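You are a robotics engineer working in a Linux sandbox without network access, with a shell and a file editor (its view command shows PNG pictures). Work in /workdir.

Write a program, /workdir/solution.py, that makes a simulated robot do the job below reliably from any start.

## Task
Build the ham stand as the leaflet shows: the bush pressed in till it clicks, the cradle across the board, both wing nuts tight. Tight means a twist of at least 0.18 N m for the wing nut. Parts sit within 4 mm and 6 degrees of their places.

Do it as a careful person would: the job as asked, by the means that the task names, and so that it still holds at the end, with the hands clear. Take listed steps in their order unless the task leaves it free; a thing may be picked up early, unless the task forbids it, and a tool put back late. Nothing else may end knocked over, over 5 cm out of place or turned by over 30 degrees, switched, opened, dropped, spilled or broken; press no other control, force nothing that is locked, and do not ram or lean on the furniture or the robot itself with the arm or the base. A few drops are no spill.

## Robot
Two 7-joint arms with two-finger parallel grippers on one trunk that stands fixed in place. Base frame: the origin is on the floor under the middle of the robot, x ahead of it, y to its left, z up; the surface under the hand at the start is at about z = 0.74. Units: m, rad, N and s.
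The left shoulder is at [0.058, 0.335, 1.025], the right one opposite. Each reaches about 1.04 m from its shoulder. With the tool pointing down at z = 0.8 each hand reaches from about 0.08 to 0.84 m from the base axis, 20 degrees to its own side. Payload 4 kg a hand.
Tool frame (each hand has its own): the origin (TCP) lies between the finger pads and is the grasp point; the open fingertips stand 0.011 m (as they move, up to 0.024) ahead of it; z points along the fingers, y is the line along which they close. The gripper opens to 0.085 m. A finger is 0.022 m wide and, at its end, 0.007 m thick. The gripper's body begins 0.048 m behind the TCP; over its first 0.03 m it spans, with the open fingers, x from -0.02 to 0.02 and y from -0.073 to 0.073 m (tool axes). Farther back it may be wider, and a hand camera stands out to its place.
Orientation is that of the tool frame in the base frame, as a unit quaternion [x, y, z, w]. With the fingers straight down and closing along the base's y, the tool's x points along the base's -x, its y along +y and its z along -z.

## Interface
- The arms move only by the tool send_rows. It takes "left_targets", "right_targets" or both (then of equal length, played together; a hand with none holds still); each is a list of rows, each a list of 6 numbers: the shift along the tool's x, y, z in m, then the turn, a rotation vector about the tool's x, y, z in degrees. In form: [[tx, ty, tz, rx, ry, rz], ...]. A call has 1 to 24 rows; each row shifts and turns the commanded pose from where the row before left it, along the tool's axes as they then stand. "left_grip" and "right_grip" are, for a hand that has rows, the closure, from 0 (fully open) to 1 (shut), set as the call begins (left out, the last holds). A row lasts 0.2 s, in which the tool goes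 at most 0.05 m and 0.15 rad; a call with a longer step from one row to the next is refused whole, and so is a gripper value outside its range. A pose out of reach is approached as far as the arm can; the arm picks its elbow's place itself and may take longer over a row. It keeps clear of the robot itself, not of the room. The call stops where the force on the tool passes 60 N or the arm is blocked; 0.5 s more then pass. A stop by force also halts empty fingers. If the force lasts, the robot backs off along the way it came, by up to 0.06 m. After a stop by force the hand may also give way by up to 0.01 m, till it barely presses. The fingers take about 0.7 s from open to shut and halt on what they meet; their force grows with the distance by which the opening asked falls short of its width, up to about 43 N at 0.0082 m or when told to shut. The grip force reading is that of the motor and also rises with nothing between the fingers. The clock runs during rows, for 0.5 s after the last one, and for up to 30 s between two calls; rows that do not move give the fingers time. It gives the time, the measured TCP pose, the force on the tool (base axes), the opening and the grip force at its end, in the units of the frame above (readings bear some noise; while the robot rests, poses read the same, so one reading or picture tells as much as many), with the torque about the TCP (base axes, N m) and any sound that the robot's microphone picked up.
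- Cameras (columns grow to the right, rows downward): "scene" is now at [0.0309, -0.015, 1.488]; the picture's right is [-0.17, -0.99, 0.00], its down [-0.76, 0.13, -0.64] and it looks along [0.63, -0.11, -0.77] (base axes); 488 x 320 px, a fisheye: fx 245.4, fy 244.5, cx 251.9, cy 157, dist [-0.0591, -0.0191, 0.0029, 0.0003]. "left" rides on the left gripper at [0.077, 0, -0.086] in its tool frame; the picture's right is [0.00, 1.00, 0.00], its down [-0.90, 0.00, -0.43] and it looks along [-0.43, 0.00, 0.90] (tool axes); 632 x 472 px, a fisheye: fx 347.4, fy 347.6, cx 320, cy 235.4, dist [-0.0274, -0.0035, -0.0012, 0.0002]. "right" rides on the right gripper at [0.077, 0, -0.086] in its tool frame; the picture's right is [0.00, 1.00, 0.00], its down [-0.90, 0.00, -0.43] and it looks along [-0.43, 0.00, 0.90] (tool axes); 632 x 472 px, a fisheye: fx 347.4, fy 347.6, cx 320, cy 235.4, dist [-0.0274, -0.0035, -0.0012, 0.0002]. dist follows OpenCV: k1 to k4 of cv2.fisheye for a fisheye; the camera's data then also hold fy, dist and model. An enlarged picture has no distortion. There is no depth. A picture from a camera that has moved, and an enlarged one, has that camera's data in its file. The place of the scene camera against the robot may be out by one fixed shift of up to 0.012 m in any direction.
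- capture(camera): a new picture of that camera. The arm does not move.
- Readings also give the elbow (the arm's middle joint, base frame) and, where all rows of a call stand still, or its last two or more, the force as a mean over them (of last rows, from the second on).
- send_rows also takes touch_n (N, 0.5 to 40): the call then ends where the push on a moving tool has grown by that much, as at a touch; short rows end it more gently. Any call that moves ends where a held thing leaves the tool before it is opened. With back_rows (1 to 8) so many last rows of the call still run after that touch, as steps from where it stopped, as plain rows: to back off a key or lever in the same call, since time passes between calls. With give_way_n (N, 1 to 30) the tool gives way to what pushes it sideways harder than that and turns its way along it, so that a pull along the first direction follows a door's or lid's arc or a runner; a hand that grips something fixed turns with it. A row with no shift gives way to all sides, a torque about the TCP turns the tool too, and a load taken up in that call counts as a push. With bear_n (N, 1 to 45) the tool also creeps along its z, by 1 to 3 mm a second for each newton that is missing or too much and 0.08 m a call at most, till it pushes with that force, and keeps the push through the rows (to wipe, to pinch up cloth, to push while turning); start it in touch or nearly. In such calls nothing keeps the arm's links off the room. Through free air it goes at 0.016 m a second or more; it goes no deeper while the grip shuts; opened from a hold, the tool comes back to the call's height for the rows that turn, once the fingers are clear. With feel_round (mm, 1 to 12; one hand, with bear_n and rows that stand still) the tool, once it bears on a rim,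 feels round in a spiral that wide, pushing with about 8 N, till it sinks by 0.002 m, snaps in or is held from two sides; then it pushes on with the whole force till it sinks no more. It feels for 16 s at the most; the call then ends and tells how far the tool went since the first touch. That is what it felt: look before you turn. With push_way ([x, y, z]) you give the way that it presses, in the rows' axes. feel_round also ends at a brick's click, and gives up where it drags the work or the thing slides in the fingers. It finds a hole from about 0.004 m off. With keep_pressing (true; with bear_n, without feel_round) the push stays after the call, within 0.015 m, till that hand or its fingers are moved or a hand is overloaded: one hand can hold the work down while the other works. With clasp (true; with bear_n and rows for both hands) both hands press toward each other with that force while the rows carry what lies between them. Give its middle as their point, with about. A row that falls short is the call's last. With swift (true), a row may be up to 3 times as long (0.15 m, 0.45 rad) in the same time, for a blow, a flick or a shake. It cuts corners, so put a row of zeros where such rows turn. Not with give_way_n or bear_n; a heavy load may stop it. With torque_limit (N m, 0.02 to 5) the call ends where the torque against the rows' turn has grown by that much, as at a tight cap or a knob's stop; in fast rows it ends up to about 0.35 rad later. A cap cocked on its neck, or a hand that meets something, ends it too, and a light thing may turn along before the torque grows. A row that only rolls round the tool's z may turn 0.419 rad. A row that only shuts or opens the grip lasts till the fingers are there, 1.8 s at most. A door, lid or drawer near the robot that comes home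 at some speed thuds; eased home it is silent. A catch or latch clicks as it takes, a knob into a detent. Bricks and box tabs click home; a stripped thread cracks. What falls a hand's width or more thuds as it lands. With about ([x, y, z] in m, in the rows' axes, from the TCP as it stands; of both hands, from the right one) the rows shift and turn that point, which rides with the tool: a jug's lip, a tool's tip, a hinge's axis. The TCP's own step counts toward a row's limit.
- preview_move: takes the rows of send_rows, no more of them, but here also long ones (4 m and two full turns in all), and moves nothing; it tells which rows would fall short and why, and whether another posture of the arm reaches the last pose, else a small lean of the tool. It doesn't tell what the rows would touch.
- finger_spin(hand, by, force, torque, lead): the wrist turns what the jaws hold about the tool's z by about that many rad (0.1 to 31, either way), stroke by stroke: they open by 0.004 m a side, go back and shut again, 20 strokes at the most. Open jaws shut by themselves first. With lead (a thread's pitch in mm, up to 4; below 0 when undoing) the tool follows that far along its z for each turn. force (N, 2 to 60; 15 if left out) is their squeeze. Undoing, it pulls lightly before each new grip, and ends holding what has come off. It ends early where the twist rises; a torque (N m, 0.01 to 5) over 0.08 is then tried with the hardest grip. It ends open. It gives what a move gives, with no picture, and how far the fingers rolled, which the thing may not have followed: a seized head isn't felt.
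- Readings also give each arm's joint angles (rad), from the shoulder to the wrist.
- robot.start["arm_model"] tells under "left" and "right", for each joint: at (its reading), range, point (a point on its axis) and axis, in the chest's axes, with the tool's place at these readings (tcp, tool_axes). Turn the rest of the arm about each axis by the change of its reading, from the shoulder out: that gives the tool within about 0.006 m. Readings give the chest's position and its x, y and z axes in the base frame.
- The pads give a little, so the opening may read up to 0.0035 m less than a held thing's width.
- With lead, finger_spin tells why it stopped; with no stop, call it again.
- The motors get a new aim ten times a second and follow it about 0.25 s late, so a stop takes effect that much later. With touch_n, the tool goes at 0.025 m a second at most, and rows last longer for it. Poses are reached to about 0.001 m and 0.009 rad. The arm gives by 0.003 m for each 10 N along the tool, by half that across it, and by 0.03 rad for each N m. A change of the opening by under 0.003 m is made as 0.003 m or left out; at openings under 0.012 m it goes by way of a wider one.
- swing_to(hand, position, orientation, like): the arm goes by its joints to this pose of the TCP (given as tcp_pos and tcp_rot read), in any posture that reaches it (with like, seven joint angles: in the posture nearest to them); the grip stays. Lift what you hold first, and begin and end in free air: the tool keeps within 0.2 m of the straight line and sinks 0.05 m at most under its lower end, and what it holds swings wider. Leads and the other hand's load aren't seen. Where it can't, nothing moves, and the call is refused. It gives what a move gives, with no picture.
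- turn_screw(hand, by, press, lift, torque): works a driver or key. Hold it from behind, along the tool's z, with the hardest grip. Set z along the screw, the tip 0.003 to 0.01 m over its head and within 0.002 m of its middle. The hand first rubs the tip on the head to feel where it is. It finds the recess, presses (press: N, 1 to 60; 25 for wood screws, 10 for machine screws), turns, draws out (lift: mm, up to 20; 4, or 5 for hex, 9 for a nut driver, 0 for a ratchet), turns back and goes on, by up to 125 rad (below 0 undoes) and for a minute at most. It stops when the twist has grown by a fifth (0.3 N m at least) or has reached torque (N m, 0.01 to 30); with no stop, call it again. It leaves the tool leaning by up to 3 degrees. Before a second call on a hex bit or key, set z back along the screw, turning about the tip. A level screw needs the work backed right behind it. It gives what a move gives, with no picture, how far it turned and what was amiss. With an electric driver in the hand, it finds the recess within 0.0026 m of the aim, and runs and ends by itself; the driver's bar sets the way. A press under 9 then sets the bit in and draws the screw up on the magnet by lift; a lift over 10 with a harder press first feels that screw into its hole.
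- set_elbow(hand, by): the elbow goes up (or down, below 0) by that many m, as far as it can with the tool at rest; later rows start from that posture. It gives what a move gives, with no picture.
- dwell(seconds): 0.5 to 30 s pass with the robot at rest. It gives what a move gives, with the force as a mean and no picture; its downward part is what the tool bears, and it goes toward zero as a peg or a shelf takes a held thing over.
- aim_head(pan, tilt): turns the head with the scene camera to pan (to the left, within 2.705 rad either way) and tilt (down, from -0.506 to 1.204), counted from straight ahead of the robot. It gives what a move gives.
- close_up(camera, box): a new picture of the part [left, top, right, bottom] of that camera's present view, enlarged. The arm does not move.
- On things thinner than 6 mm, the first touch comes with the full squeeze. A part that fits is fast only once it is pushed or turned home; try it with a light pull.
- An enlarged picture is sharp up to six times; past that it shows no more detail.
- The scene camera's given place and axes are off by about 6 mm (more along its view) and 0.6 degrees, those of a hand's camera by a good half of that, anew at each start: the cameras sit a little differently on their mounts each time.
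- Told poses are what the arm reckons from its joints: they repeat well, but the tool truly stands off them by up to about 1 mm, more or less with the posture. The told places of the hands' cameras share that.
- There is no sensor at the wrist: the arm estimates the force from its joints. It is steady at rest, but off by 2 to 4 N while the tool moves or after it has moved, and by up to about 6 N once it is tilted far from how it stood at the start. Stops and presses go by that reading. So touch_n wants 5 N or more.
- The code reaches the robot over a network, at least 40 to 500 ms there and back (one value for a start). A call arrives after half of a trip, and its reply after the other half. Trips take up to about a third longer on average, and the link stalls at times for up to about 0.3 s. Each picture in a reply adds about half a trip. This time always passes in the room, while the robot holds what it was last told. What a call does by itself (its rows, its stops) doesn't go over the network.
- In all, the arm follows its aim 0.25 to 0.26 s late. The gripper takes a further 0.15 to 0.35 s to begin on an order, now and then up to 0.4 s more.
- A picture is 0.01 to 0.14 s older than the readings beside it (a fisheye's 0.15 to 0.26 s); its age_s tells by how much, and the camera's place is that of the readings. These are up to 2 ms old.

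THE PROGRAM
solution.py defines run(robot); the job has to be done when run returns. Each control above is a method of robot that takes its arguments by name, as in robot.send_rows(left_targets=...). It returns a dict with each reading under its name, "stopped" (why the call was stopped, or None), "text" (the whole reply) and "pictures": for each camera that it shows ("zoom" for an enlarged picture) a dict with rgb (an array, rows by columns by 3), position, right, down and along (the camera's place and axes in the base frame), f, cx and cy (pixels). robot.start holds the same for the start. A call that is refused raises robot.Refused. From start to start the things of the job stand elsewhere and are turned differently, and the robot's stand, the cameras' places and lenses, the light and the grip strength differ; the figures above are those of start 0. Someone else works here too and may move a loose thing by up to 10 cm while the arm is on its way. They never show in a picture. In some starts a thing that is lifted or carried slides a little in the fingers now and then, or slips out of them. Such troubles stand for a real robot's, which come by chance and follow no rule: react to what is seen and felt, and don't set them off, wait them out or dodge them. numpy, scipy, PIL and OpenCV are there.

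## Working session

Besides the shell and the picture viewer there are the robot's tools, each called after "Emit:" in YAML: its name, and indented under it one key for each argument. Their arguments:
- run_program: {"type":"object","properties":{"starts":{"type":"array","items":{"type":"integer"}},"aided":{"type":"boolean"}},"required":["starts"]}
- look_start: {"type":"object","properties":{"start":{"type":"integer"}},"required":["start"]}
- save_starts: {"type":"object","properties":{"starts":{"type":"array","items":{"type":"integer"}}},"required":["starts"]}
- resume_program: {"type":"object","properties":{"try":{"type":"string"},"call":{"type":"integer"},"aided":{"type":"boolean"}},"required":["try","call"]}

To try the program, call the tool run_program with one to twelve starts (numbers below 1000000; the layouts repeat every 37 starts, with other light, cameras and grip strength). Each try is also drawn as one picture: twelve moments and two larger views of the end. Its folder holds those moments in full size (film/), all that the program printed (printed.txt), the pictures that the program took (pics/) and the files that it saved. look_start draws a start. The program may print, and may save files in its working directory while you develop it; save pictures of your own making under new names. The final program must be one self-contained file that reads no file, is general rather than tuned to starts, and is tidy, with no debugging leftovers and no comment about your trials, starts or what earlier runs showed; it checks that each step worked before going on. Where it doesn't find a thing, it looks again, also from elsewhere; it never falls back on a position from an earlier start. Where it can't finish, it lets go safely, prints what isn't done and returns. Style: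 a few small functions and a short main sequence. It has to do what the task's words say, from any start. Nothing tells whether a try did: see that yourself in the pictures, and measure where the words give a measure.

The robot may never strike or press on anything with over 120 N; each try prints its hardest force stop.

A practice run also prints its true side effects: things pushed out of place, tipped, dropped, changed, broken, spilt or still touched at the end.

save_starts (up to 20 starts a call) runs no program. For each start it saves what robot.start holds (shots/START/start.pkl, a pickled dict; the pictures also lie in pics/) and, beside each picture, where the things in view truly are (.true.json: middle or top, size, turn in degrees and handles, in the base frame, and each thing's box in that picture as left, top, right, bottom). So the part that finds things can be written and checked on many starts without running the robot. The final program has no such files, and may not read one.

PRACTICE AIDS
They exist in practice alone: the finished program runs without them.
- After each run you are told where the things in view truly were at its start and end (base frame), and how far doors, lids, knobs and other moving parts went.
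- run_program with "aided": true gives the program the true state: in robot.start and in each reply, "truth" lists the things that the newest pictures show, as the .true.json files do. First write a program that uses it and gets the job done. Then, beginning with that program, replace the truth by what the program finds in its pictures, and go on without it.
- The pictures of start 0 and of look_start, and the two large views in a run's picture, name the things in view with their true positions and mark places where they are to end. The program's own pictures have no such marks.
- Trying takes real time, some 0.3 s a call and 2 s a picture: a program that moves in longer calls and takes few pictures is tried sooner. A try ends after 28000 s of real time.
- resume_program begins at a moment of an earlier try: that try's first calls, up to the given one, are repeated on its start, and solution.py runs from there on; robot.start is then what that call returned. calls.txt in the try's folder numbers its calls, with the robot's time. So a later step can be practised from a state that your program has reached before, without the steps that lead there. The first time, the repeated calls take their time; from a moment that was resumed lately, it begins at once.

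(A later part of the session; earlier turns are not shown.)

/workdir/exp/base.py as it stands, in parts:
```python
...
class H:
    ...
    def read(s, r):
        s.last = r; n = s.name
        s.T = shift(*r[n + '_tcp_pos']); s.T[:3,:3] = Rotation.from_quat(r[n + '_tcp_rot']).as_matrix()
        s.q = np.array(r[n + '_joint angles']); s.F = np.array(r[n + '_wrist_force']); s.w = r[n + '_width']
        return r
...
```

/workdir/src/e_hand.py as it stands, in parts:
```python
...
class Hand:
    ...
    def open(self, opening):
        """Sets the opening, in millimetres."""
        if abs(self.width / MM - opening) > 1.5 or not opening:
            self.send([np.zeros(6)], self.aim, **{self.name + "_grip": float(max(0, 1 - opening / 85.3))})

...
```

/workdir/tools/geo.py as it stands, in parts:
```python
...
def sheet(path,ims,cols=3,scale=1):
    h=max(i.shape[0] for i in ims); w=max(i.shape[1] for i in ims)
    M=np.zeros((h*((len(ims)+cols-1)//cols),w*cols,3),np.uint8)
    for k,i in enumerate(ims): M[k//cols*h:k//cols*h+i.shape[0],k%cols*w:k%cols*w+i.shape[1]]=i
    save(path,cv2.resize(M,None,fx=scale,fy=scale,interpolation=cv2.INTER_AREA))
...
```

```bash
cd /workdir && cat src/h_skills.py src/i_survey.py exp/dev.py exp/r1.py tools/b.sh tools/geo.py
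```

```text
# ---------------------------------------------------------------- looking closely

def look(hand, points, relief, count=2):
    """Pictures of some points from either side of where the hand is."""
    middle, views = hand.aim, []
    near = [thing for thing in relief.things + [hand.load] if thing and thing.kind is not TRAY]
    for side, up in ((35, 10), (-35, 10), (35, 35), (-35, 35), (-25, 0), (25, 0), (0, 0), (0, 40)):
        T = hand.withdrawn(middle @ shift(y=side * MM), up * MM)
        apart = all(norm(spot(T @ hand.mount) - spot(view.pose)) > 24 * MM for view in views)
        if len(views) < count and apart and hand.can_glide(hand.aim, T, relief, hand.angles, 6 * MM):
            hand.go(T)
            views.append(hand.view(points, near))
    return views or [hand.view(points, near)]


def without(views, thing):
    """The same views, in which the thing doesn't count as being in its own way."""
    for view in views:
        view.blockers = [blocker for blocker in view.blockers if blocker[1] is not thing.pose]
    return views


def measure(views, kind, guess, relief, play):
    """Fits a part that lies about there to some views, level and on the ground where that suits them as well."""
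    pivot = guess[:3, :3] @ kind.solid.middle
    T, match = fit(views, kind.solid, guess, freedom(play, play, pivot=pivot), play * MM)
    level = min((levelled(T, rest @ twin, kind) for rest in kind.rests for twin in kind.twins), key=lambda L: swivel(L, T))
    if swivel(level, T) < 6:
        points = carry(level, kind.solid.points)
        gap = points[:, 2].min() - np.median(relief.height(points[points[:, 2] < points[:, 2].min() + 2 * MM]))
        if abs(gap) < 4.5 * MM:
            ray = carry(level, kind.solid.middle) - np.mean([spot(view.pose) for view in views], 0)
            level = shift(*-gap * ray / min(ray[2], -0.5 * norm(ray))) @ level
        tie = freedom((2, 2, 0.5 if abs(gap) < 4.5 * MM else 2), (0.05, 0.05, 3), pivot=pivot)
        flat, flat_match = fit(views, kind.solid, level, tie, 1.5 * MM)
        T, match = (flat, flat_match) if flat_match > match - 0.05 else (T, match)
    trace("measure", views, kind.solid, T, match, guess)
    return T, match


def examine(hand, thing, relief, play=4):
    """Measures from close by where a part is; gives whether it was about where it was thought to be."""
    views = look(hand, carry(thing.pose, thing.kind.solid.points), relief)
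    T, match = measure(views, thing.kind, thing.pose, relief, play)
    if match > SEEN:
        thing.pose = T
    return match > SEEN


def levelled(T, rest, kind):
    """The pose nearest to T in which the part lies the same way up as in a rest."""
    up = T[:3, :3] @ rest[2, :3]
    pivot = shift(*carry(T, kind.solid.middle))
    return pivot @ turn(np.cross(up, UP) + 1e-12, angle(up, UP)) @ inv(pivot) @ T


SEEN = 0.55


def check_load(hand):
    """Measures how the part sits in the fingers."""
    kind, guess = hand.load.kind, hand.pose @ hand.in_hand
    points = carry(guess, kind.solid.points)
    views = [hand.view(points[points[:, 2] < hand.pose[2, 3] + 20 * MM], widest=420)]
    pivot = spot(hand.pose) - spot(guess)
    T, match = fit(views, kind.solid, guess, freedom((0.7, 0.4, 0.7), (0.4, 1.5, 0.4), hand.pose, pivot), 2.5 * MM)
    trace("load", views, kind.solid, T, match, guess)
    if match < SEEN:
        raise Trouble(f"the {kind.name} is not in the fingers as it was")
    hand.in_hand, hand.load.pose = inv(hand.pose) @ T, T


# ---------------------------------------------------------------- taking and putting

def pick(bench, hand, thing, grip):
    """Comes over a part, looks where it lies, grips and lifts it; gives whether the grip still suited."""
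    relief, (G, width) = bench.relief(thing), (column[grip] for column in thing.kind.grips[:2])
    bench.make_way(hand)
    hand.open(opening_for(width))
    T = thing.pose @ G
    hand.travel(backed(T, STANDOFF), bench.relief(), [T, raised(T, LIFT)])
    if not examine(hand, thing, relief):
        raise Trouble(f"the {thing.kind.name} is not where it was")
    T = thing.pose @ G
    lifts = [h for h in (0, 0.5 * MM, MM, 1.5 * MM) if np.isfinite(clearance(relief, raised(T, h)[None], width)[0])]
    if not lifts:
        return False
    T = raised(T, lifts[0])
    hand.travel(backed(T, 25 * MM), bench.relief(), [T])
    hand.go(T, pace=5 * MM, touch_n=9)
    hand.open(0)
    if not width - 5 < hand.width / MM < width + 2:
        hand.open(opening_for(width))
        hand.go(backed(T, STANDOFF))
        raise Trouble(f"the fingers missed the {thing.kind.name}")
    off = untwist(inv(hand.pose) @ thing.pose @ G) * [1, 0, 1, 0, 1, 0]
    hand.load, hand.in_hand = thing, twist(off) @ inv(G)
    hand.go(raised(T, LIFT), pace=12 * MM)
    return True


def release(hand):
    thing, hand.load = hand.load, None
    thing.pose = hand.pose @ hand.in_hand
    hand.open(opening_for(round(hand.width / MM) + 1))
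    hand.go(backed(hand.aim, STANDOFF), pace=15 * MM)


def lower(hand, pose, slack=2.5 * MM, force=6):
    """Lowers the load straight down towards a pose till it is borne; gives how far over that pose it stays."""
    T = pose @ inv(hand.in_hand)
    hand.glide(raised(T, -slack), pace=2 * MM, touch_n=force)
    return (hand.pose @ hand.in_hand)[2, 3] - pose[2, 3]


def set_down(bench, hand, pose):
    T = pose @ inv(hand.in_hand)
    hand.travel(raised(T, LIFT), bench.relief(), [T, backed(T, STANDOFF)])
    check_load(hand)
    hand.go(raised(pose @ inv(hand.in_hand), 4 * MM), pace=12 * MM)
    lower(hand, pose, 1.5 * MM)
    release(hand)


# ---------------------------------------------------------------- fitting

def find_seat(bench, hand, thing):
    """Measures the board, or the parts that are to bear this one, and gives the seat's pose."""
    board, relief = bench.board, bench.relief()
    if not thing.bearers:
        seat = board.pose @ thing.seat
        views = without(look(hand, carry(seat, SURROUNDINGS), relief), board)
        tie = freedom((4, 4, 1), (0.1, 0.1, 1.5), pivot=spot(seat) - spot(board.pose))
        T, match = fit(views, board.kind.solid, board.pose, tie, 4 * MM)
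        trace("board", views, board.kind.solid, T, match, board.pose)
        if match < SEEN:
            raise Trouble("the board is not where it was")
        bench.shift_board(T)
        return T @ thing.seat
    marks = [carry(bearer.pose, mark) for bearer, mark in thing.bearers]
    views = look(hand, np.vstack([mark + SURROUNDINGS / 4 for mark in marks]), relief)
    for (bearer, _), mark in zip(thing.bearers, marks):
        without(views, bearer)
    for (bearer, _), mark in zip(thing.bearers, marks):
        tie = freedom((3, 3, 1), 0.7, pivot=mark - spot(bearer.pose))
        T, match = fit(views, bearer.kind.solid, bearer.pose, tie, 3 * MM)
        trace("bearer", views, bearer.kind.solid, T, match, bearer.pose)
        if match < SEEN:
            raise Trouble(f"the {bearer.kind.name} is not where it was")
        bearer.pose = T
    seen = np.array([carry(bearer.pose, mark) for bearer, mark in thing.bearers])
    drawn = np.array([carry(board.pose @ bearer.seat, mark) for bearer, mark in thing.bearers])
    yaw = heading(seen[-1] - seen[0]) - heading(drawn[-1] - drawn[0])
    return shift(*seen.mean(0)) @ turn("z", yaw) @ shift(*-drawn.mean(0)) @ board.pose @ thing.seat


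SURROUNDINGS = np.array(list(product((-1, 1), (-1, 1), (0,)))) * 0.055
PECKS = [(0, 0)] + [(r * np.cos(a), r * np.sin(a)) for r, n in ((1.1, 6), (2.1, 10)) for a in np.arange(n) * 2 * np.pi / n]


def insert(hand, seat, depth):
    """Brings the load down into its seat, trying round about where it lands on the rim; gives the height left."""
    for x, y in PECKS:
        pose = shift(x * MM, y * MM) @ seat
        T = pose @ inv(hand.in_hand)
        hand.go(raised(T, depth + 4 * MM), pace=10 * MM)
        left = lower(hand, raised(pose, max(depth - 8 * MM, 0)), 0 if depth > 8 * MM else 2 * MM) + max(depth - 8 * MM, 0)
        trace("peck", x, y, left / MM, hand.force, hand.reply["stopped"])
        if left < depth - 4 * MM:
            if depth > 20 * MM:
                hand.glide(raised(T, 5 * MM), pace=5 * MM, touch_n=12)
                trace("slide", (hand.pose @ hand.in_hand)[2, 3] - pose[2, 3], hand.force, hand.reply["stopped"])
            left = lower(hand, pose, force=8)
            trace("down", left / MM, hand.force, hand.reply["stopped"])
            return left
        hand.go(raised(hand.aim, 4 * MM))
    raise Trouble(f"the {hand.load.kind.name} does not go in")


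def press(hand, seat):
    T = seat @ inv(hand.in_hand)
    for step in range(9):
        hand.glide(raised(hand.aim, -2.5 * MM), pace=1.5 * MM)
        trace("press", ((hand.pose @ hand.in_hand)[2, 3] - seat[2, 3]) / MM, hand.force, hand.reply["stopped"], hand.reply["text"][:200])
        if "click" in hand.reply["text"] or hand.force[2] > 48:
            break
    hand.go(at(np.r_[spot(hand.aim)[:2], T[2, 3]], hand.aim))


def seat_part(bench, hand, thing, pose):
    kind, twin = thing.kind, inv(bench.board.pose @ thing.seat) @ pose
    T = pose @ inv(hand.in_hand)
    hand.travel(raised(T, rise_over(kind)), bench.relief(), [T, backed(T, STANDOFF)])
    check_load(hand)
    seat = find_seat(bench, hand, thing) @ twin
    hand.travel(raised(seat @ inv(hand.in_hand), kind.depth + 10 * MM), bench.relief())
    insert(hand, seat, kind.depth)
    if kind is BUSH:
        press(hand, seat)
    if kind is NUT:
        screw_on(bench, hand, seat)
    release(hand)
    thing.pose = thing.pose @ inv(twin)
    if not examine(hand, thing, bench.relief(thing), 3):
        raise Trouble(f"the {kind.name} is not in its seat")
    off = inv(seat @ inv(twin)) @ thing.pose
    trace("seated", kind.name, untwist(off) * np.r_[[1000] * 3, [57.3] * 3])
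    thing.fitted = True


def fit_part(bench, thing):
    for _ in range(8):
        relief = bench.relief(thing)
        seat, stops = bench.board.pose @ thing.seat, stops_for(thing.kind, bench.board, relief)
        hand, grip, thing.pose, goal, last = plan(bench.hands, thing, seat, stops, relief, [])
        trace("plan", thing.kind.name, hand.name, thing.kind.grips[1][grip], grip, last, angle((goal @ thing.kind.grips[0][grip])[:3, 2], -UP))
        try:
            picked = pick(bench, hand, thing, grip)
        except Trouble as trouble:
            trace("TROUBLE", trouble)
            where, thing.pose = thing.middle, None
            find_parts(bench, [thing], [where])
            continue
        if picked:
            if last:
                return seat_part(bench, hand, thing, goal)
            set_down(bench, hand, goal)


# ---------------------------------------------------------------- finding things

def square(centre, half):
    return centre + np.array(list(product((-half, half), (-half, half), (0,))))


def head_view(robot, points):
    """The scene camera's enlarged picture round some points."""
    lens = robot.capture(camera="scene")["pictures"]["scene"]
    eye = shift(*lens["position"])
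    eye[:3, :3] = Rotation.from_matrix(np.array([lens[axis] for axis in ("right", "down", "along")]).T).as_matrix()
    return View(close_up(robot, "scene", lens, carry(inv(eye), points), 300, 0), eye)


def find_big(robot, kind, places):
    """Looks for a big thing with the scene camera, at one place after another; gives its pose or None."""
    for x, y in places:
        centre = np.array([x, y, TABLE])
        robot.aim_head(pan=float(np.arctan2(y, x) / 2), tilt=0.7 if kind is LEAFLET else 0.85)
        view = head_view(robot, np.vstack([square(centre, 0.3), centre + UP * (0.35 if kind is LEAFLET else 0)]))
        worth, T = spy(Chart(view, centre, 0.2 + kind.solid.size / 2, 3 * MM), kind, kind.lays(4), 6, 8)[0]
        trace("big", [view], kind.solid, T, worth, T)
        if worth > 0.62:
            ray = carry(T, kind.solid.middle) - spot(view.pose)
            return shift(*ray / ray[2] * (kind.rests[0][2, 3] + TABLE - T[2, 3])) @ levelled(T, STANDING, kind)
    return None


def find_furniture(bench):
    """Finds the board, the trays at its ends and the leaflet behind it."""
    bench.board.pose = find_big(bench.robot, BOARD, [(0.65, 0.07), (0.65, -0.15), (0.65, 0.25), (0.5, 0), (0.8, 0)])
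    if bench.board.pose is None:
        raise Trouble("the board is not to be seen")
    x, y = spot(bench.board.pose)[:2]
    for tray, side in zip(bench.trays, (0.33, -0.33)):
        tray.pose = find_big(bench.robot, TRAY, [(x - 0.05, y + side), (x - 0.05, y + 1.4 * side)])
    bench.leaflet.pose = find_big(bench.robot, LEAFLET, [(x + 0.25, y + side) for side in (0, 0.2, -0.2)])


def overlook(bench, centre):
    """Brings the handier camera high over a place; gives the hand, or None where neither gets there."""
    relief, choices = bench.relief(), []
    for hand in bench.hands:
        tilts, rolls = np.array(list(product((0, 12, 24, 36), range(0, 360, 30)))).T
        poses = np.array([shift(*centre) @ turn(np.cross(centre - hand.arm.shoulder, UP), tilt) @ turn("z", roll) @ DOWN
                          @ shift(z=-0.33) @ turn("y", 13) @ shift(*-spot(CAMERA)) for tilt, roll in zip(tilts, rolls)])
        angles, cost = hand.arm.postures(poses)
        cost = (cost + 0.4 * np.abs(angles - hand.angles).max(2)).min(1) + (tilts / 20) ** 2
        cost[relief.room(poses, np.vstack([fingers(85).points, BODY_SKIN]), 20) < 25 * MM] = np.inf
        choices.append((cost.min(), hand, poses[cost.argmin()]))
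    cost, hand, T = min(choices, key=lambda choice: choice[0])
    if not np.isfinite(cost):
        return None
    bench.make_way(hand)
    hand.travel(T, relief)
    hand.open(85)
    return hand


def covered(view, points, things):
    """What share of some points the view shows on top of things that are known already."""
    mask = np.zeros(view.rgb.shape[:2], np.uint8)
    for thing in things:
        pixels = view.pixels(carry(thing.pose, thing.kind.skin))
        mask[tuple(pixels[view.shows(pixels)].astype(int).T[::-1])] = 1
    return view.sample(cv2.dilate(mask, np.ones((3, 3), np.uint8)), view.pixels(points)[None]).mean()


def refit_flat(hand, thing, view):
    """Betters the pose of the board or a tray from a wide view."""
    starts = [shift(x * MM, y * MM) @ thing.pose for x, y in product((-12, -4, 4, 12), repeat=2)]
    T, match = best_fit([view], thing.kind.solid, thing.pose, freedom((12, 12, 0.5), (0.05, 0.05, 2)), starts, 6 * MM)
    trace("flat", [view], thing.kind.solid, T, match, thing.pose)
    return T if match > SEEN else thing.pose


def survey(bench, hand, centre, wanted):
    """Looks for the wanted things round a place, the big ones first, and makes sure of each in a closer picture."""
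    view = hand.view(square(centre, 0.2), widest=420)
    for tray in bench.trays:
        if tray.pose is not None and norm(spot(tray.pose) - centre) < 0.05:
            tray.pose = refit_flat(hand, tray, view)
    chart = Chart(view, centre, 0.27, 1.2 * MM)
    on_board = norm((carry(inv(bench.board.pose), centre) / [0.22, 0.3, 1])[:2]) < 1
    for kind in sorted({thing.kind for thing in wanted}, key=lambda kind: -kind.solid.size):
        lays = [raised(T, height * MM) for T in kind.lays(np.clip(0.4 / kind.solid.size, 3, 15))
                for height in (6, 27)[:1 + on_board]]
        doubts = 0
        for worth, guess in spy(chart, kind, lays, play=4):
            missing = [thing for thing in wanted if thing.kind is kind and thing.pose is None]
            known = [thing for thing in bench.parts + [bench.holder] if thing.pose is not None]
            if not missing or worth < 0.5 or doubts == 3:
                break
            if covered(view, kind.top(guess), known) < 0.4:
                close = hand.view(carry(guess, kind.solid.points), known)
                T, match = measure([close], kind, guess, bench.relief(), 3)
                if match > kind.sure:
                    missing[0].pose = T
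                else:
                    doubts += 1


def find_parts(bench, wanted, places):
    """Looks for things at some places, and then all over the table, the nearest places first."""
    middle = spot(bench.board.pose)
    grid = [middle + [x, y, 0] for x, y in product((-0.15, 0.02, 0.19), np.arange(-0.6, 0.7, 0.2))]
    grid.sort(key=lambda point: min(norm(point - place) for place in places[-1:]))
    for place in places + grid:
        if all(thing.pose is not None for thing in wanted if thing.seat is not None):
            return
        centre = np.r_[place[:2], TABLE]
        hand = overlook(bench, centre)
        if hand:
            survey(bench, hand, centre, [thing for thing in wanted if thing.pose is None])


# ================= development harness (never in the final program)
import pickle, os, time, traceback
np.set_printoptions(suppress=True, linewidth=160, precision=2)
LOG = open('log.txt', 'w'); COUNT = [0, 0.0]; NPIC = [0]
def log(*a): print('[%d %.0fs]' % tuple(COUNT), *[('%.2f' % x if isinstance(x, float) else x) for x in a], file=LOG, flush=True)
def six(T):
    u = untwist(T); return np.round(np.r_[u[:3] * 1000, np.degrees(u[3:])], 2)
def trace(tag, *a):
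    if a and isinstance(a[0], list) and a[0] and isinstance(a[0][0], View):
        views, solid, T, match, guess = a[:5]
        NPIC[0] += 1; ims = []
        for v in views:
            im = v.rgb.copy(); e = Edges(v, solid, T, MM)
            for p, g in zip(e.origin, e.found(T)):
                cv2.circle(im, (int(p[0] * 16), int(p[1] * 16)), 18, (0, 255, 0) if g > .6 else (255, 0, 0), -1, cv2.LINE_AA, 4)
            ims.append(cv2.resize(im, (632, 632)))
        cv2.imwrite('v%03d_%s.jpg' % (NPIC[0], tag), np.hstack(ims)[..., ::-1])
        names = {id(k.solid): k.name for k in globals().values() if isinstance(k, Kind)}
        pickle.dump(dict(tag=tag, kind=names.get(id(solid)), T=T, guess=guess, match=match, views=[dict(jpg=cv2.imencode('.png', v.rgb)[1], f=v.f, centre=v.centre, pose=v.pose,
            blockers=[(names.get(id(s), 'body' if s is PALM else round(2 * (s.high[1] * 1000 - 36))), P) for s, P in v.blockers]) for v in views]), open('v%03d.pkl' % NPIC[0], 'wb'))
        m = solid.middle
        log('v%03d' % NPIC[0], tag, names.get(id(solid)), 'match %.2f' % match, 'moved', (carry(T, m) - carry(guess, m)) * 1000, six(T @ inv(guess))[3:], 'at', np.round(spot(T) * 1000, 1), *a[5:])
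    else:
        log(tag, *a)
class Proxy:
    def __init__(s, robot): s.r = robot; s.start = robot.start; s.Refused = robot.Refused
    def __getattr__(s, name):
        def call(**k):
            try: r = getattr(s.r, name)(**k)
            except s.r.Refused as e:
                log('REFUSED', name, str(e)[:300]); raise
            COUNT[0] += 1; COUNT[1] = r.get('clock', COUNT[1])
            snd = [l for l in r['text'].split('\n') if 'sound' in l.lower() or 'heard' in l.lower()]
            if snd: log('   SOUND', snd)
            if r.get('stopped') and 'as much as was asked' not in r['stopped']: log('   STOP', name, r['stopped'])
            return r
        return call
def save_state(bench, tag):
    hs = [dict(mount=h.mount, aim=h.aim, load=bench.parts.index(h.load) if h.load else None, in_hand=h.in_hand) for h in bench.hands]
    pickle.dump(dict(start=bench.first, count=list(COUNT), hands=hs, things=[(t.pose, t.fitted) for t in bench.things]), open('state_%d.pkl' % COUNT[0], 'wb'))
    log('STATE', tag)
def load_state(robot, path):
    st = pickle.load(open(path, 'rb')); now = robot.start; robot.start = st['start']
    bench = Bench(robot); bench.first = st['start']; COUNT[:] = st['count']
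    now = robot.dwell(seconds=0.5)
    for h, s in zip(bench.hands, st['hands']):
        h.note(now, s['aim']); h.mount = s['mount']; h.in_hand = s['in_hand']; h.load = None if s['load'] is None else bench.parts[s['load']]
    for t, (p, f) in zip(bench.things, st['things']): t.pose, t.fitted = p, f
    return bench
RESUME = None
def screw_on(bench, hand, seat):
    save_state(bench, 'nut on stud'); raise Trouble('stop here')
def run(robot):
    robot = Proxy(robot)
    try:
        if RESUME: bench = load_state(robot, RESUME)
        else:
            bench = Bench(robot); bench.first = robot.start
            for hand in bench.hands:
                hand.park(bench.relief()); log('cal', hand.calibrate(), six(inv(CAMERA) @ hand.mount))
            find_furniture(bench)
            find_parts(bench, bench.parts + [bench.holder], [spot(t.pose) for t in bench.trays if t.pose is not None])
        for thing in bench.parts:
            if not thing.fitted:
                save_state(bench, thing.kind.name)
                fit_part(bench, thing)
    except Exception:
        log(traceback.format_exc())
#!/bin/bash
# b.sh extra...: sources + dev harness + extra
cd /workdir; cat src/[a-y]_*.py exp/dev.py "$@" > solution.py; python3 -m py_compile solution.py
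import sys, time, pickle, glob; sys.path.insert(0,'/workdir/tools')
from common import loadpic, save, load
for _f in sorted(glob.glob('/workdir/src/[a-y]_*.py')): exec(compile(open(_f).read(),_f,'exec'))
np.set_printoptions(suppress=True,linewidth=160,precision=3)
def camera_pose(picture):
    T = shift(*picture["position"]); u, _, v = np.linalg.svd(np.array([picture[k] for k in ("right", "down", "along")]).T); T[:3, :3] = u @ v
    return T
def overlay(view, solid, T, im=None, k=1):
    im=view.rgb.copy() if im is None else im
    e=Edges(view,solid,T,MM); f=e.found(T)
    for p,g in zip(e.origin,f):
        cv2.circle(im,(int(p[0]*16),int(p[1]*16)),16*k,(0,255,0) if g>.6 else (255,0,0),-1,cv2.LINE_AA,4)
    return im
def sheet(path,ims,cols=3,scale=1):
    h=max(i.shape[0] for i in ims); w=max(i.shape[1] for i in ims)
    M=np.zeros((h*((len(ims)+cols-1)//cols),w*cols,3),np.uint8)
    for k,i in enumerate(ims): M[k//cols*h:k//cols*h+i.shape[0],k%cols*w:k%cols*w+i.shape[1]]=i
    save(path,cv2.resize(M,None,fx=scale,fy=scale,interpolation=cv2.INTER_AREA))
def six(T): 
    u=untwist(T); return np.round(np.r_[u[:3]*1000,np.degrees(u[3:])],2)
def shape_fit(make,params,views,poses,tie,fixed=(),rounds=4,reach=2*MM):
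    """joint Gauss-Newton over shape parameters; views is a list of view groups, each group with its own pose"""
    from scipy.spatial import cKDTree
    params=dict(params); poses=list(poses); guess=list(poses)
    names=[k for k in params if k not in fixed]
    for it in range(rounds):
        S=make(**params)
        poses=[fit(vs,S,g,tie,reach if it==0 else 1*MM,start=T)[0] for vs,T,g in zip(views,poses,guess)]
        alt=[make(**{**params,k:params[k]+0.04}) for k in names]
        A=np.eye(len(names))/ (2.0)**2; b=np.zeros(len(names))
        for vs,T,g in zip(views,poses,guess):
            Hpp=tie.copy(); Hps=0; Hss=0; bs=0; bp=-tie@np.r_[spot(T)-spot(g),untwist(T@inv(g))[3:]]
            for v in vs:
                e=Edges(v,S,T,3*MM); gap,sure,lever=e.pulls(T,max(reach/2*0.55**it,0.2*MM))
                idx=cKDTree(S.points).query(e.points)[1]; cols=[]
                for a in alt:
                    d,j=cKDTree(np.c_[a.points,np.abs(a.tangents)*3*MM]).query(np.c_[e.points,np.abs(S.tangents[idx])*3*MM])
                    dp=a.points[j]-e.points; t=S.tangents[idx]; dp-=t*np.sum(dp*t,1)[:,None]
                    dp[norm(dp,axis=1)>0.1*MM]=0
                    cols.append(np.sum((dp@T[:3,:3].T)*lever[:,:3],1)/0.04)
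                Js=np.array(cols).T; w=sure*40/max(len(gap),40)/(0.15*MM)**2
                Hpp=Hpp+lever.T@(lever*w[:,None]); Hps=Hps+lever.T@(Js*w[:,None]); Hss=Hss+Js.T@(Js*w[:,None])
                bp=bp+lever.T@(w*gap); bs=bs+Js.T@(w*gap)
            A+=Hss-Hps.T@np.linalg.solve(Hpp,Hps); b+=bs-Hps.T@np.linalg.solve(Hpp,bp)
        d=np.linalg.solve(A,b); sd=np.sqrt(np.diag(inv(A)))
        for k,x in zip(names,d): params[k]+=x
    print({k:'%.2f±%.2f'%(params[k],s) for k,s in zip(names,sd)})
    S=make(**params)
    res=[fit(vs,S,g,tie,1*MM,start=T) for vs,T,g in zip(views,poses,guess)]
    for r,g in zip(res,guess): print('   match %.2f'%r[1],'d',np.round((spot(r[0])-spot(g))*1000,1),np.round(np.degrees(untwist(r[0]@inv(g))[3:]),2))
    return [overlay(v,S,r[0]) for vs,r in zip(views,res) for v in vs]
KINDS={k.name:k for k in list(globals().values()) if isinstance(k,Kind)}
def reload_views(path):
    d=pickle.load(open(path,'rb')); vs=[]
    for v in d['views']:
        bl=[(KINDS[n].solid if n in KINDS else PALM if n=='body' else fingers(n),P) for n,P in v['blockers']]
        vs.append(View(dict(rgb=cv2.imdecode(v['jpg'],1),f=v['f'],cx=v['centre'][0],cy=v['centre'][1]),v['pose'],bl))
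    return d,vs
```

```bash
cd /workdir; ls runs; ls runs/011_start3 | head -100; cut -c1-220 runs/011_start3/log.txt | tail -70
```

```text
002_start0
003_start1
004_start3
005_start4
006_start12
006_start2
006_start7
007_start3
008_start3
009_start3
010_start0
010_start12
010_start14
010_start5
010_start8
010_start9
011_start3
calls.txt
film
film.png
log.txt
pics
printed.txt
solution.py
state_120.pkl
state_71.pkl
v001.pkl
v001_big.jpg
v002.pkl
v002_big.jpg
v003.pkl
v003_big.jpg
v004.pkl
v004_big.jpg
v005.pkl
v005_flat.jpg
v006.pkl
v006_measure.jpg
v007.pkl
v007_measure.jpg
v008.pkl
v008_measure.jpg
v009.pkl
v009_measure.jpg
v010.pkl
v010_measure.jpg
v011.pkl
v011_measure.jpg
v012.pkl
v012_measure.jpg
v013.pkl
v013_measure.jpg
v014.pkl
v014_measure.jpg
v015.pkl
v015_measure.jpg
v016.pkl
v016_flat.jpg
v017.pkl
v017_measure.jpg
v018.pkl
v018_measure.jpg
v019.pkl
v019_measure.jpg
v020.pkl
v020_measure.jpg
v021.pkl
v021_measure.jpg
v022.pkl
v022_measure.jpg
v023.pkl
v023_measure.jpg
v024.pkl
v024_measure.jpg
v025.pkl
v025_measure.jpg
v026.pkl
v026_measure.jpg
v027.pkl
v027_measure.jpg
v028.pkl
v028_load.jpg
v029.pkl
v029_board.jpg
v030.pkl
v030_measure.jpg
v031.pkl
v031_measure.jpg
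v032.pkl
v032_measure.jpg
v033.pkl
v033_measure.jpg
v034.pkl
v034_load.jpg
v035.pkl
v035_board.jpg
[163 185s] press 2.03 [-5.5 -1.8 12.8] None clock: 184.7
left_tcp_pos: [0.4199, 0.4304, 1.0849]
left_tcp_rot: [0.866, -0.5, 0.0, -0.001]
left_wrist_force: [1.8, 0.5, 1.0]
left_moment: [0.0, 0.29, 0.15]
left_width: 0.0853
left_finger_force: 0.1

[164 186s] press 1.93 [-6.5 -1.2 15.4] None clock: 185.6
left_tcp_pos: [0.4198, 0.4305, 1.0849]
left_tcp_rot: [0.866, -0.5, 0.0, -0.001]
left_wrist_force: [1.8, 0.6, 1.0]
left_moment: [-0.03, 0.31, 0.14]
left_width: 0.0853
left_finger_force: 0.
[165 187s]    SOUND ['heard: snap']
[165 187s] press 1.03 [-8.3 -2.  16.2] None clock: 186.6
left_tcp_pos: [0.4197, 0.4304, 1.0849]
left_tcp_rot: [0.866, -0.5, 0.0, -0.001]
left_wrist_force: [1.8, 0.6, 1.1]
left_moment: [-0.02, 0.31, 0.14]
left_width: 0.0853
left_finger_force: 0.
[166 188s] press 0.84 [-9.2 -2.3 18.8] None clock: 187.6
left_tcp_pos: [0.4196, 0.4304, 1.085]
left_tcp_rot: [0.866, -0.5, 0.0, -0.001]
left_wrist_force: [1.7, 0.5, 1.0]
left_moment: [0.0, 0.3, 0.13]
left_width: 0.0853
left_finger_force: 0.0
le
[167 189s] press -1.36 [-7.8 -1.8 18. ] None clock: 188.6
left_tcp_pos: [0.4197, 0.4304, 1.085]
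left_tcp_rot: [0.866, -0.5, 0.0, -0.001]
left_wrist_force: [1.8, 0.6, 1.0]
left_moment: [-0.02, 0.3, 0.14]
left_width: 0.0853
left_finger_force: 0.0

[168 190s] press -1.96 [-9.3 -2.5 20.6] None clock: 189.5
left_tcp_pos: [0.4196, 0.4304, 1.085]
left_tcp_rot: [0.866, -0.5, 0.0, -0.001]
left_wrist_force: [1.7, 0.6, 1.1]
left_moment: [0.01, 0.3, 0.13]
left_width: 0.0853
left_finger_force: 0.1
l
[169 190s] press -2.06 [-10.2  -3.1  23.5] None clock: 190.5
left_tcp_pos: [0.4195, 0.4304, 1.0851]
left_tcp_rot: [0.866, -0.5, 0.0, -0.001]
left_wrist_force: [1.7, 0.6, 1.0]
left_moment: [-0.02, 0.28, 0.14]
left_width: 0.0853
left_finger_force: 0.
[172 195s] Traceback (most recent call last):
  File "solution.py", line 1337, in run
    fit_part(bench, thing)
    ~~~~~~~~^^^^^^^^^^^^^^
  File "solution.py", line 1152, in fit_part
    return seat_part(bench, hand, thing, goal)
  File "solution.py", line 1128, in seat_part
    release(hand)
    ~~~~~~~^^^^^^
  File "solution.py", line 1032, in release
    hand.go(backed(hand.aim, STANDOFF), pace=15 * MM)
    ~~~~~~~^^^^^^^^^^^^^^^^^^^^^^^^^^^^^^^^^^^^^^^^^^
  File "solution.py", line 690, in go
    raise Trouble(f"the {self.name} arm was held up")
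<run_path>.Trouble: the right arm was held up
```

View /workdir/start0/pics/000_scene.png

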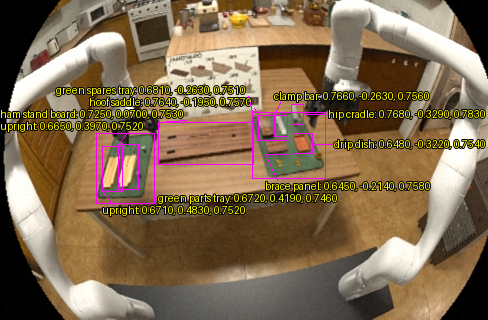

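```bash
cd /workdir && grep '^\[' runs/011_start3/log.txt | cut -c1-200 | head -80; sed -n 60,125p runs/011_start3/calls.txt | cut -c1-140; tail -30 runs/011_start3/printed.txt
```

```text
[7 9s] cal 0.9839036 [-0.27  2.41  2.46  0.4   0.19  0.07]
[14 17s] cal 0.9968455 [-0.63  2.91 -1.43 -0.1  -0.08 -0.48]
[17 18s] v001 big board match 0.87 moved [0. 0. 0.] [ 0.  0. -0.] at [667.4  14.2 779.7]
[20 20s] v002 big tray match 0.71 moved [0. 0. 0.] [ 0. -0. -0.] at [628.4 347.2 737.1]
[23 22s] v003 big tray match 0.65 moved [0. 0. 0.] [-0.  0. -0.] at [ 628.2 -327.1  754.5]
[26 24s] v004 big leaflet match 0.94 moved [0. 0. 0.] [-0. -0.  0.] at [945.2  17.9 754. ]
[30 30s] v005 flat tray match 0.73 moved [-0.19  9.94 -3.51] [-0.06 -0.11 -1.64] at [625.6 355.7 736.5]
[32 34s] v006 measure upright match 0.96 moved [-0.12 -0.92  1.32] [-5.56  0.2   0.3 ] at [509.8 424.5 753.5]
[34 35s] v007 measure upright match 0.91 moved [-0.09  0.49  0.16] [ 0.7  -0.2   0.18] at [505.7 338.  754. ]
[36 41s] v008 measure bar match 0.56 moved [ -1.81  -5.14 -10.6 ] [-5.77  5.49  0.41] at [660.2 229.  750. ]
[38 42s] v009 measure bar match 0.56 moved [1.68 0.81 3.56] [-5.6   8.55  2.42] at [415.4 250.  752.5]
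[40 44s] v010 measure bar match 0.56 moved [-2.03 -4.75 -9.43] [-4.68  6.68 -0.06] at [645.9 231.6 756. ]
[42 46s] v011 measure brace match 0.66 moved [1.29 0.11 3.24] [-2.69 -2.8   2.08] at [643.7 235.8 752.3]
[44 49s] v012 measure holder match 0.31 moved [-0.27 -4.63 -1.28] [ 2.13 -4.23 -0.66] at [415.4 332.2 739.9]
[46 51s] v013 measure sleeve match 0.90 moved [-1.25 -0.43 -3.35] [1.26 0.66 1.16] at [553.5 273.9 745.4]
[48 52s] v014 measure sleeve match 0.60 moved [-1.95 -0.36 -1.73] [-2.86 -0.07 -1.18] at [395.  278.2 714. ]
[50 53s] v015 measure sleeve match 0.79 moved [2.67 1.16 5.07] [-0.38  0.18  0.39] at [429.7 312.5 768.3]
[55 62s] v016 flat tray match 0.80 moved [-0.02  6.72 -3.22] [ 0.06  0.02 -0.16] at [ 640.  -326.3  736.8]
[57 67s] v017 measure cradle match 0.83 moved [-0.54 -0.09 -1.16] [-0.51  0.41 -0.31] at [ 723.2 -393.3  742.3]
[59 68s] v018 measure saddle match 0.81 moved [-0.76  0.84 -0.17] [2.72 2.07 0.09] at [ 723.2 -258.4  742.6]
[61 70s] v019 measure bar match 1.00 moved [-0.61 -0.02  3.04] [-0.    4.51  0.01] at [ 723.5 -326.9  749.6]
[63 72s] v020 measure dish match 0.71 moved [-0.51 -1.26 -0.02] [-4.31 -0.53 -0.07] at [ 601.4 -383.8  739.6]
[65 74s] v021 measure bush match 0.92 moved [1.51 0.45 4.63] [-1.1   0.38 -1.47] at [ 497.1 -362.7  746.7]
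[67 76s] v022 measure wing nut match 0.85 moved [-0.83  0.33 -1.57] [ 0.75  1.38 -0.32] at [ 515.7 -297.6  743.7]
[69 77s] v023 measure wing nut match 0.91 moved [-0.38  0.37 -0.53] [ 1.61  0.89 -0.43] at [ 518.5 -255.2  740.9]
[71 79s] v024 measure holder match 0.29 moved [-0.44 -0.41  2.82] [ 8.08 -4.93  1.49] at [ 675.6 -100.6  747.4]
[71 79s] STATE dish
[71 79s] plan dish right 56 185 True 15.00
[79 91s] v025 measure dish match 0.15 moved [-1.04 -2.63 -2.41] [10.37  2.04  0.54] at [ 600.  -384.6  737.3]
[79 91s] TROUBLE the dish is not where it was
[85 97s] v026 measure dish match 0.73 moved [-0.31 -0.29  9.58] [-5.94  2.62 -0.28] at [ 652.8 -394.8  747. ]
[85 97s] plan dish right 56 137 True 15.00
[93 105s] v027 measure dish match 0.63 moved [-1.77 -0.45 -4.39] [ 5.64 -3.07  0.8 ] at [ 651.6 -394.3  742.5]
[102 117s] v028 load dish match 0.59 moved [-0.18  0.21  0.82] [-0.97  0.05 -0.17] at [678.4  24.2 787.6]
[108 122s] v029 board board match 1.00 moved [-3.68  5.55 -0.42] [-0.01 -0.06 -0.09] at [674.7  19.7 766.6]
[111 126s] peck 0 0 0.88 [-3.7 -0.1  2.7] None
[112 126s] down 0.88 [-3.7  0.2  2.7] None
[120 134s] v030 measure dish match 0.62 moved [ 0.29  1.53 -0.43] [ 0.36  0.11 -0.29] at [675.   30.9 760.5]
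[120 134s] seated dish [ 0.33  1.14  0.45  0.03  0.11 -0.45]
[120 134s] STATE bush
[120 134s] plan bush right 30 292 True 0.06
[128 143s] v031 measure bush match 0.23 moved [-3.99  5.38  5.72] [ 5.58 20.43  1.18] at [ 489.1 -356.2  753.2]
[128 143s] TROUBLE the bush is not where it was
[134 150s] v032 measure bush match 0.98 moved [-0.03  0.22 -4.79] [ 1.66  3.93 -0.02] at [ 522.1 -372.1  745.6]
[134 150s] plan bush right 30 292 True 0.06
[142 157s] v033 measure bush match 0.94 moved [-0.01 -0.81 -1.44] [-0.01  0.    0.76] at [ 522.1 -372.9  744.1]
[150 171s] v034 load bush match 0.95 moved [-0.24  0.31  1.07] [0.07 0.39 0.  ] at [ 674.7 -105.3  787.2]
[156 176s] v035 board board match 0.92 moved [-0.61  0.65  0.01] [-0.17  0.14 -0.33] at [674.2  20.4 766.6]
[159 180s] peck 0 0 5.23 [-0.8  1.1 -1. ] None
[160 182s] down 2.23 [-1.6  0.   3. ] stopped in row 5 (right hand): the force on the tool changed by as much as was asked; the commanded pose now lies on the row's line, as far along as the tool got
[161 183s] press 2.23 [-2.7 -0.7  5.6] None clock: 182.7
[162 184s] press 2.13 [-4.2 -1.1  9.7] None clock: 183.7
[163 185s] press 2.03 [-5.5 -1.8 12.8] None clock: 184.7
[164 186s] press 1.93 [-6.5 -1.2 15.4] None clock: 185.6
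[165 187s]    SOUND ['heard: snap']
[165 187s] press 1.03 [-8.3 -2.  16.2] None clock: 186.6
[166 188s] press 0.84 [-9.2 -2.3 18.8] None clock: 187.6
[167 189s] press -1.36 [-7.8 -1.8 18. ] None clock: 188.6
[168 190s] press -1.96 [-9.3 -2.5 20.6] None clock: 189.5
[169 190s] press -2.06 [-10.2  -3.1  23.5] None clock: 190.5
[172 195s] Traceback (most recent call last):
60 70.3 s dwell
61 70.3 s close_up
62 72.0 s dwell
63 72.1 s close_up
64 73.6 s dwell
65 73.6 s close_up
66 76.0 s dwell
67 76.1 s close_up
68 77.2 s dwell
69 77.3 s close_up
70 78.7 s dwell
71 78.8 s close_up
72 80.5 s send_rows
73 86.6 s swing_to
74 87.6 s send_rows
75 88.7 s dwell
76 88.8 s close_up
77 90.0 s send_rows
78 91.0 s dwell
79 91.1 s close_up
80 93.0 s send_rows
81 94.4 s send_rows
82 95.5 s dwell
83 95.5 s close_up
84 97.3 s dwell
85 97.4 s close_up
86 98.7 s send_rows
87 100.6 s send_rows
88 101.6 s send_rows
89 102.7 s dwell
90 102.7 s close_up
91 104.0 s send_rows
92 105.0 s dwell
93 105.1 s close_up
94 106.2 s send_rows
95 107.8 s send_rows
96 109.5 s send_rows
97 110.7 s send_rows
98 111.9 s send_rows
99 115.0 s swing_to
100 116.0 s send_rows
101 117.0 s dwell
102 117.1 s close_up
103 118.3 s send_rows
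104 119.4 s dwell
105 119.5 s close_up
106 120.7 s send_rows
107 121.8 s dwell
108 121.8 s close_up
109 123.0 s send_rows
110 123.7 s send_rows
111 125.7 s send_rows
112 126.5 s send_rows
113 128.1 s send_rows
114 129.4 s send_rows
115 130.4 s send_rows
116 131.5 s dwell
117 131.6 s close_up
118 132.8 s send_rows
119 133.8 s dwell
120 133.9 s close_up
121 136.0 s send_rows
122 138.9 s swing_to
123 139.9 s send_rows
124 140.9 s dwell
125 141.0 s close_up
```

View /workdir/runs/011_start3/film.png

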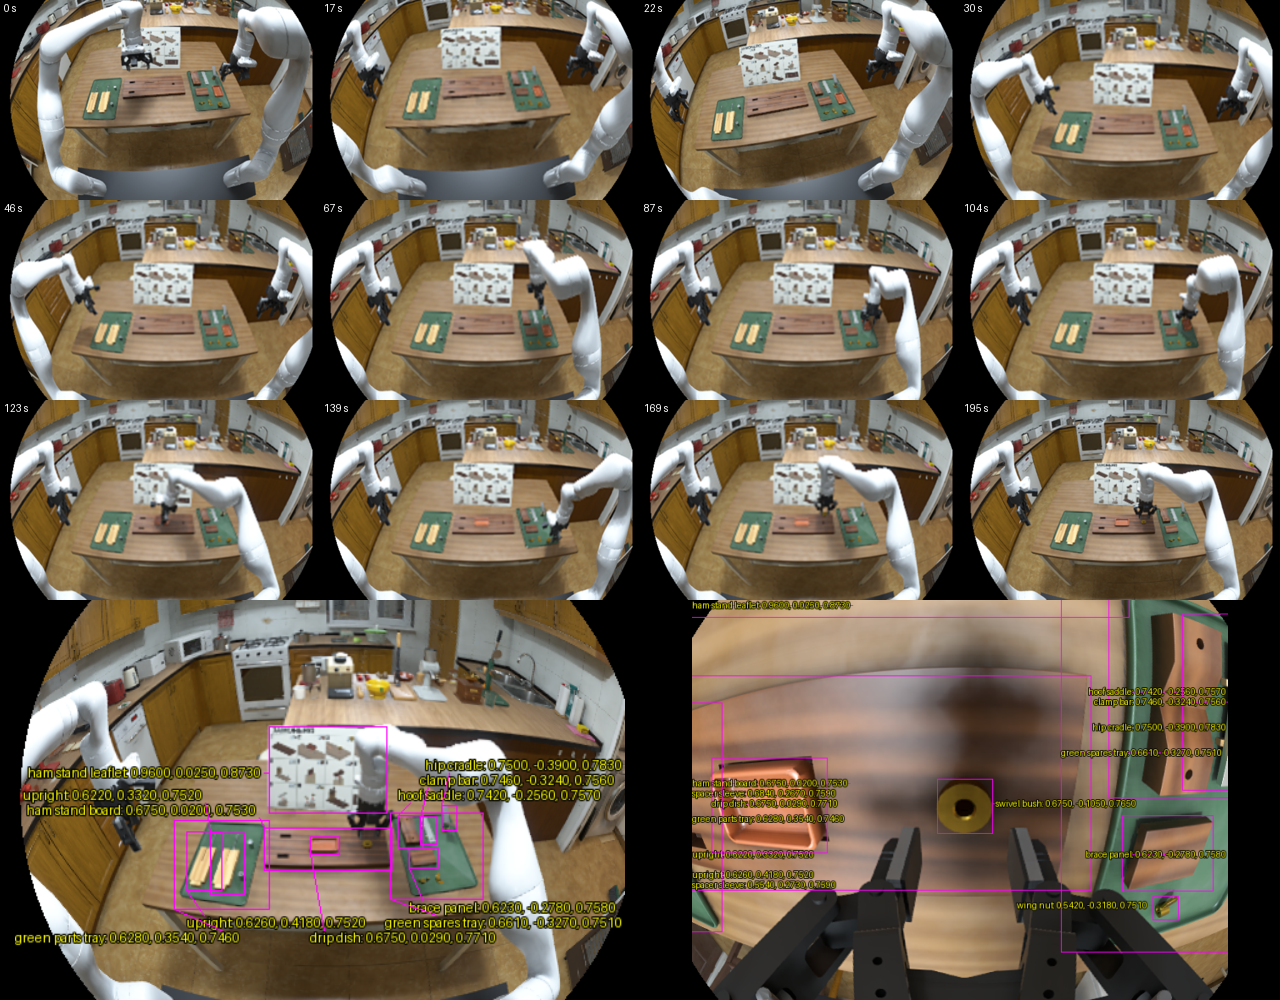

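```bash
cd /workdir && ls runs/011_start3/pics | head -80; ls runs/011_start3/film; python3 - <<'E'
exec(open('tools/geo.py').read())
ims=[cv2.imread('runs/011_start3/%s.jpg'%n)[...,::-1] for n in ('v025_measure','v027_measure','v031_measure')]
sheet('view/a.png',ims,1,0.8)
E
```

```text
000_left.json
000_left.png
000_right.json
000_right.png
000_scene.json
000_scene.png
005_zoom.json
005_zoom.png
008_zoom.json
008_zoom.png
013_zoom.json
013_zoom.png
017_zoom.json
017_zoom.png
019_scene.json
019_scene.png
020_zoom.json
020_zoom.png
022_scene.json
022_scene.png
023_zoom.json
023_zoom.png
025_scene.json
025_scene.png
026_zoom.json
026_zoom.png
028_scene.json
028_scene.png
029_zoom.json
029_zoom.png
034_zoom.json
034_zoom.png
036_zoom.json
036_zoom.png
039_zoom.json
039_zoom.png
042_zoom.json
042_zoom.png
044_zoom.json
044_zoom.png
046_zoom.json
046_zoom.png
048_zoom.json
048_zoom.png
051_zoom.json
051_zoom.png
053_zoom.json
053_zoom.png
056_zoom.json
056_zoom.png
058_zoom.json
058_zoom.png
064_zoom.json
064_zoom.png
067_zoom.json
067_zoom.png
069_zoom.json
069_zoom.png
071_zoom.json
071_zoom.png
074_zoom.json
074_zoom.png
076_zoom.json
076_zoom.png
078_zoom.json
078_zoom.png
081_zoom.json
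081_zoom.png
083_zoom.json
083_zoom.png
089_zoom.json
089_zoom.png
092_zoom.json
092_zoom.png
097_zoom.json
097_zoom.png
099_zoom.json
099_zoom.png
105_zoom.json
105_zoom.png
00_0s.png
01_17s.png
02_22s.png
03_30s.png
04_46s.png
05_67s.png
06_87s.png
07_104s.png
08_123s.png
09_139s.png
10_169s.png
11_195s.png
```

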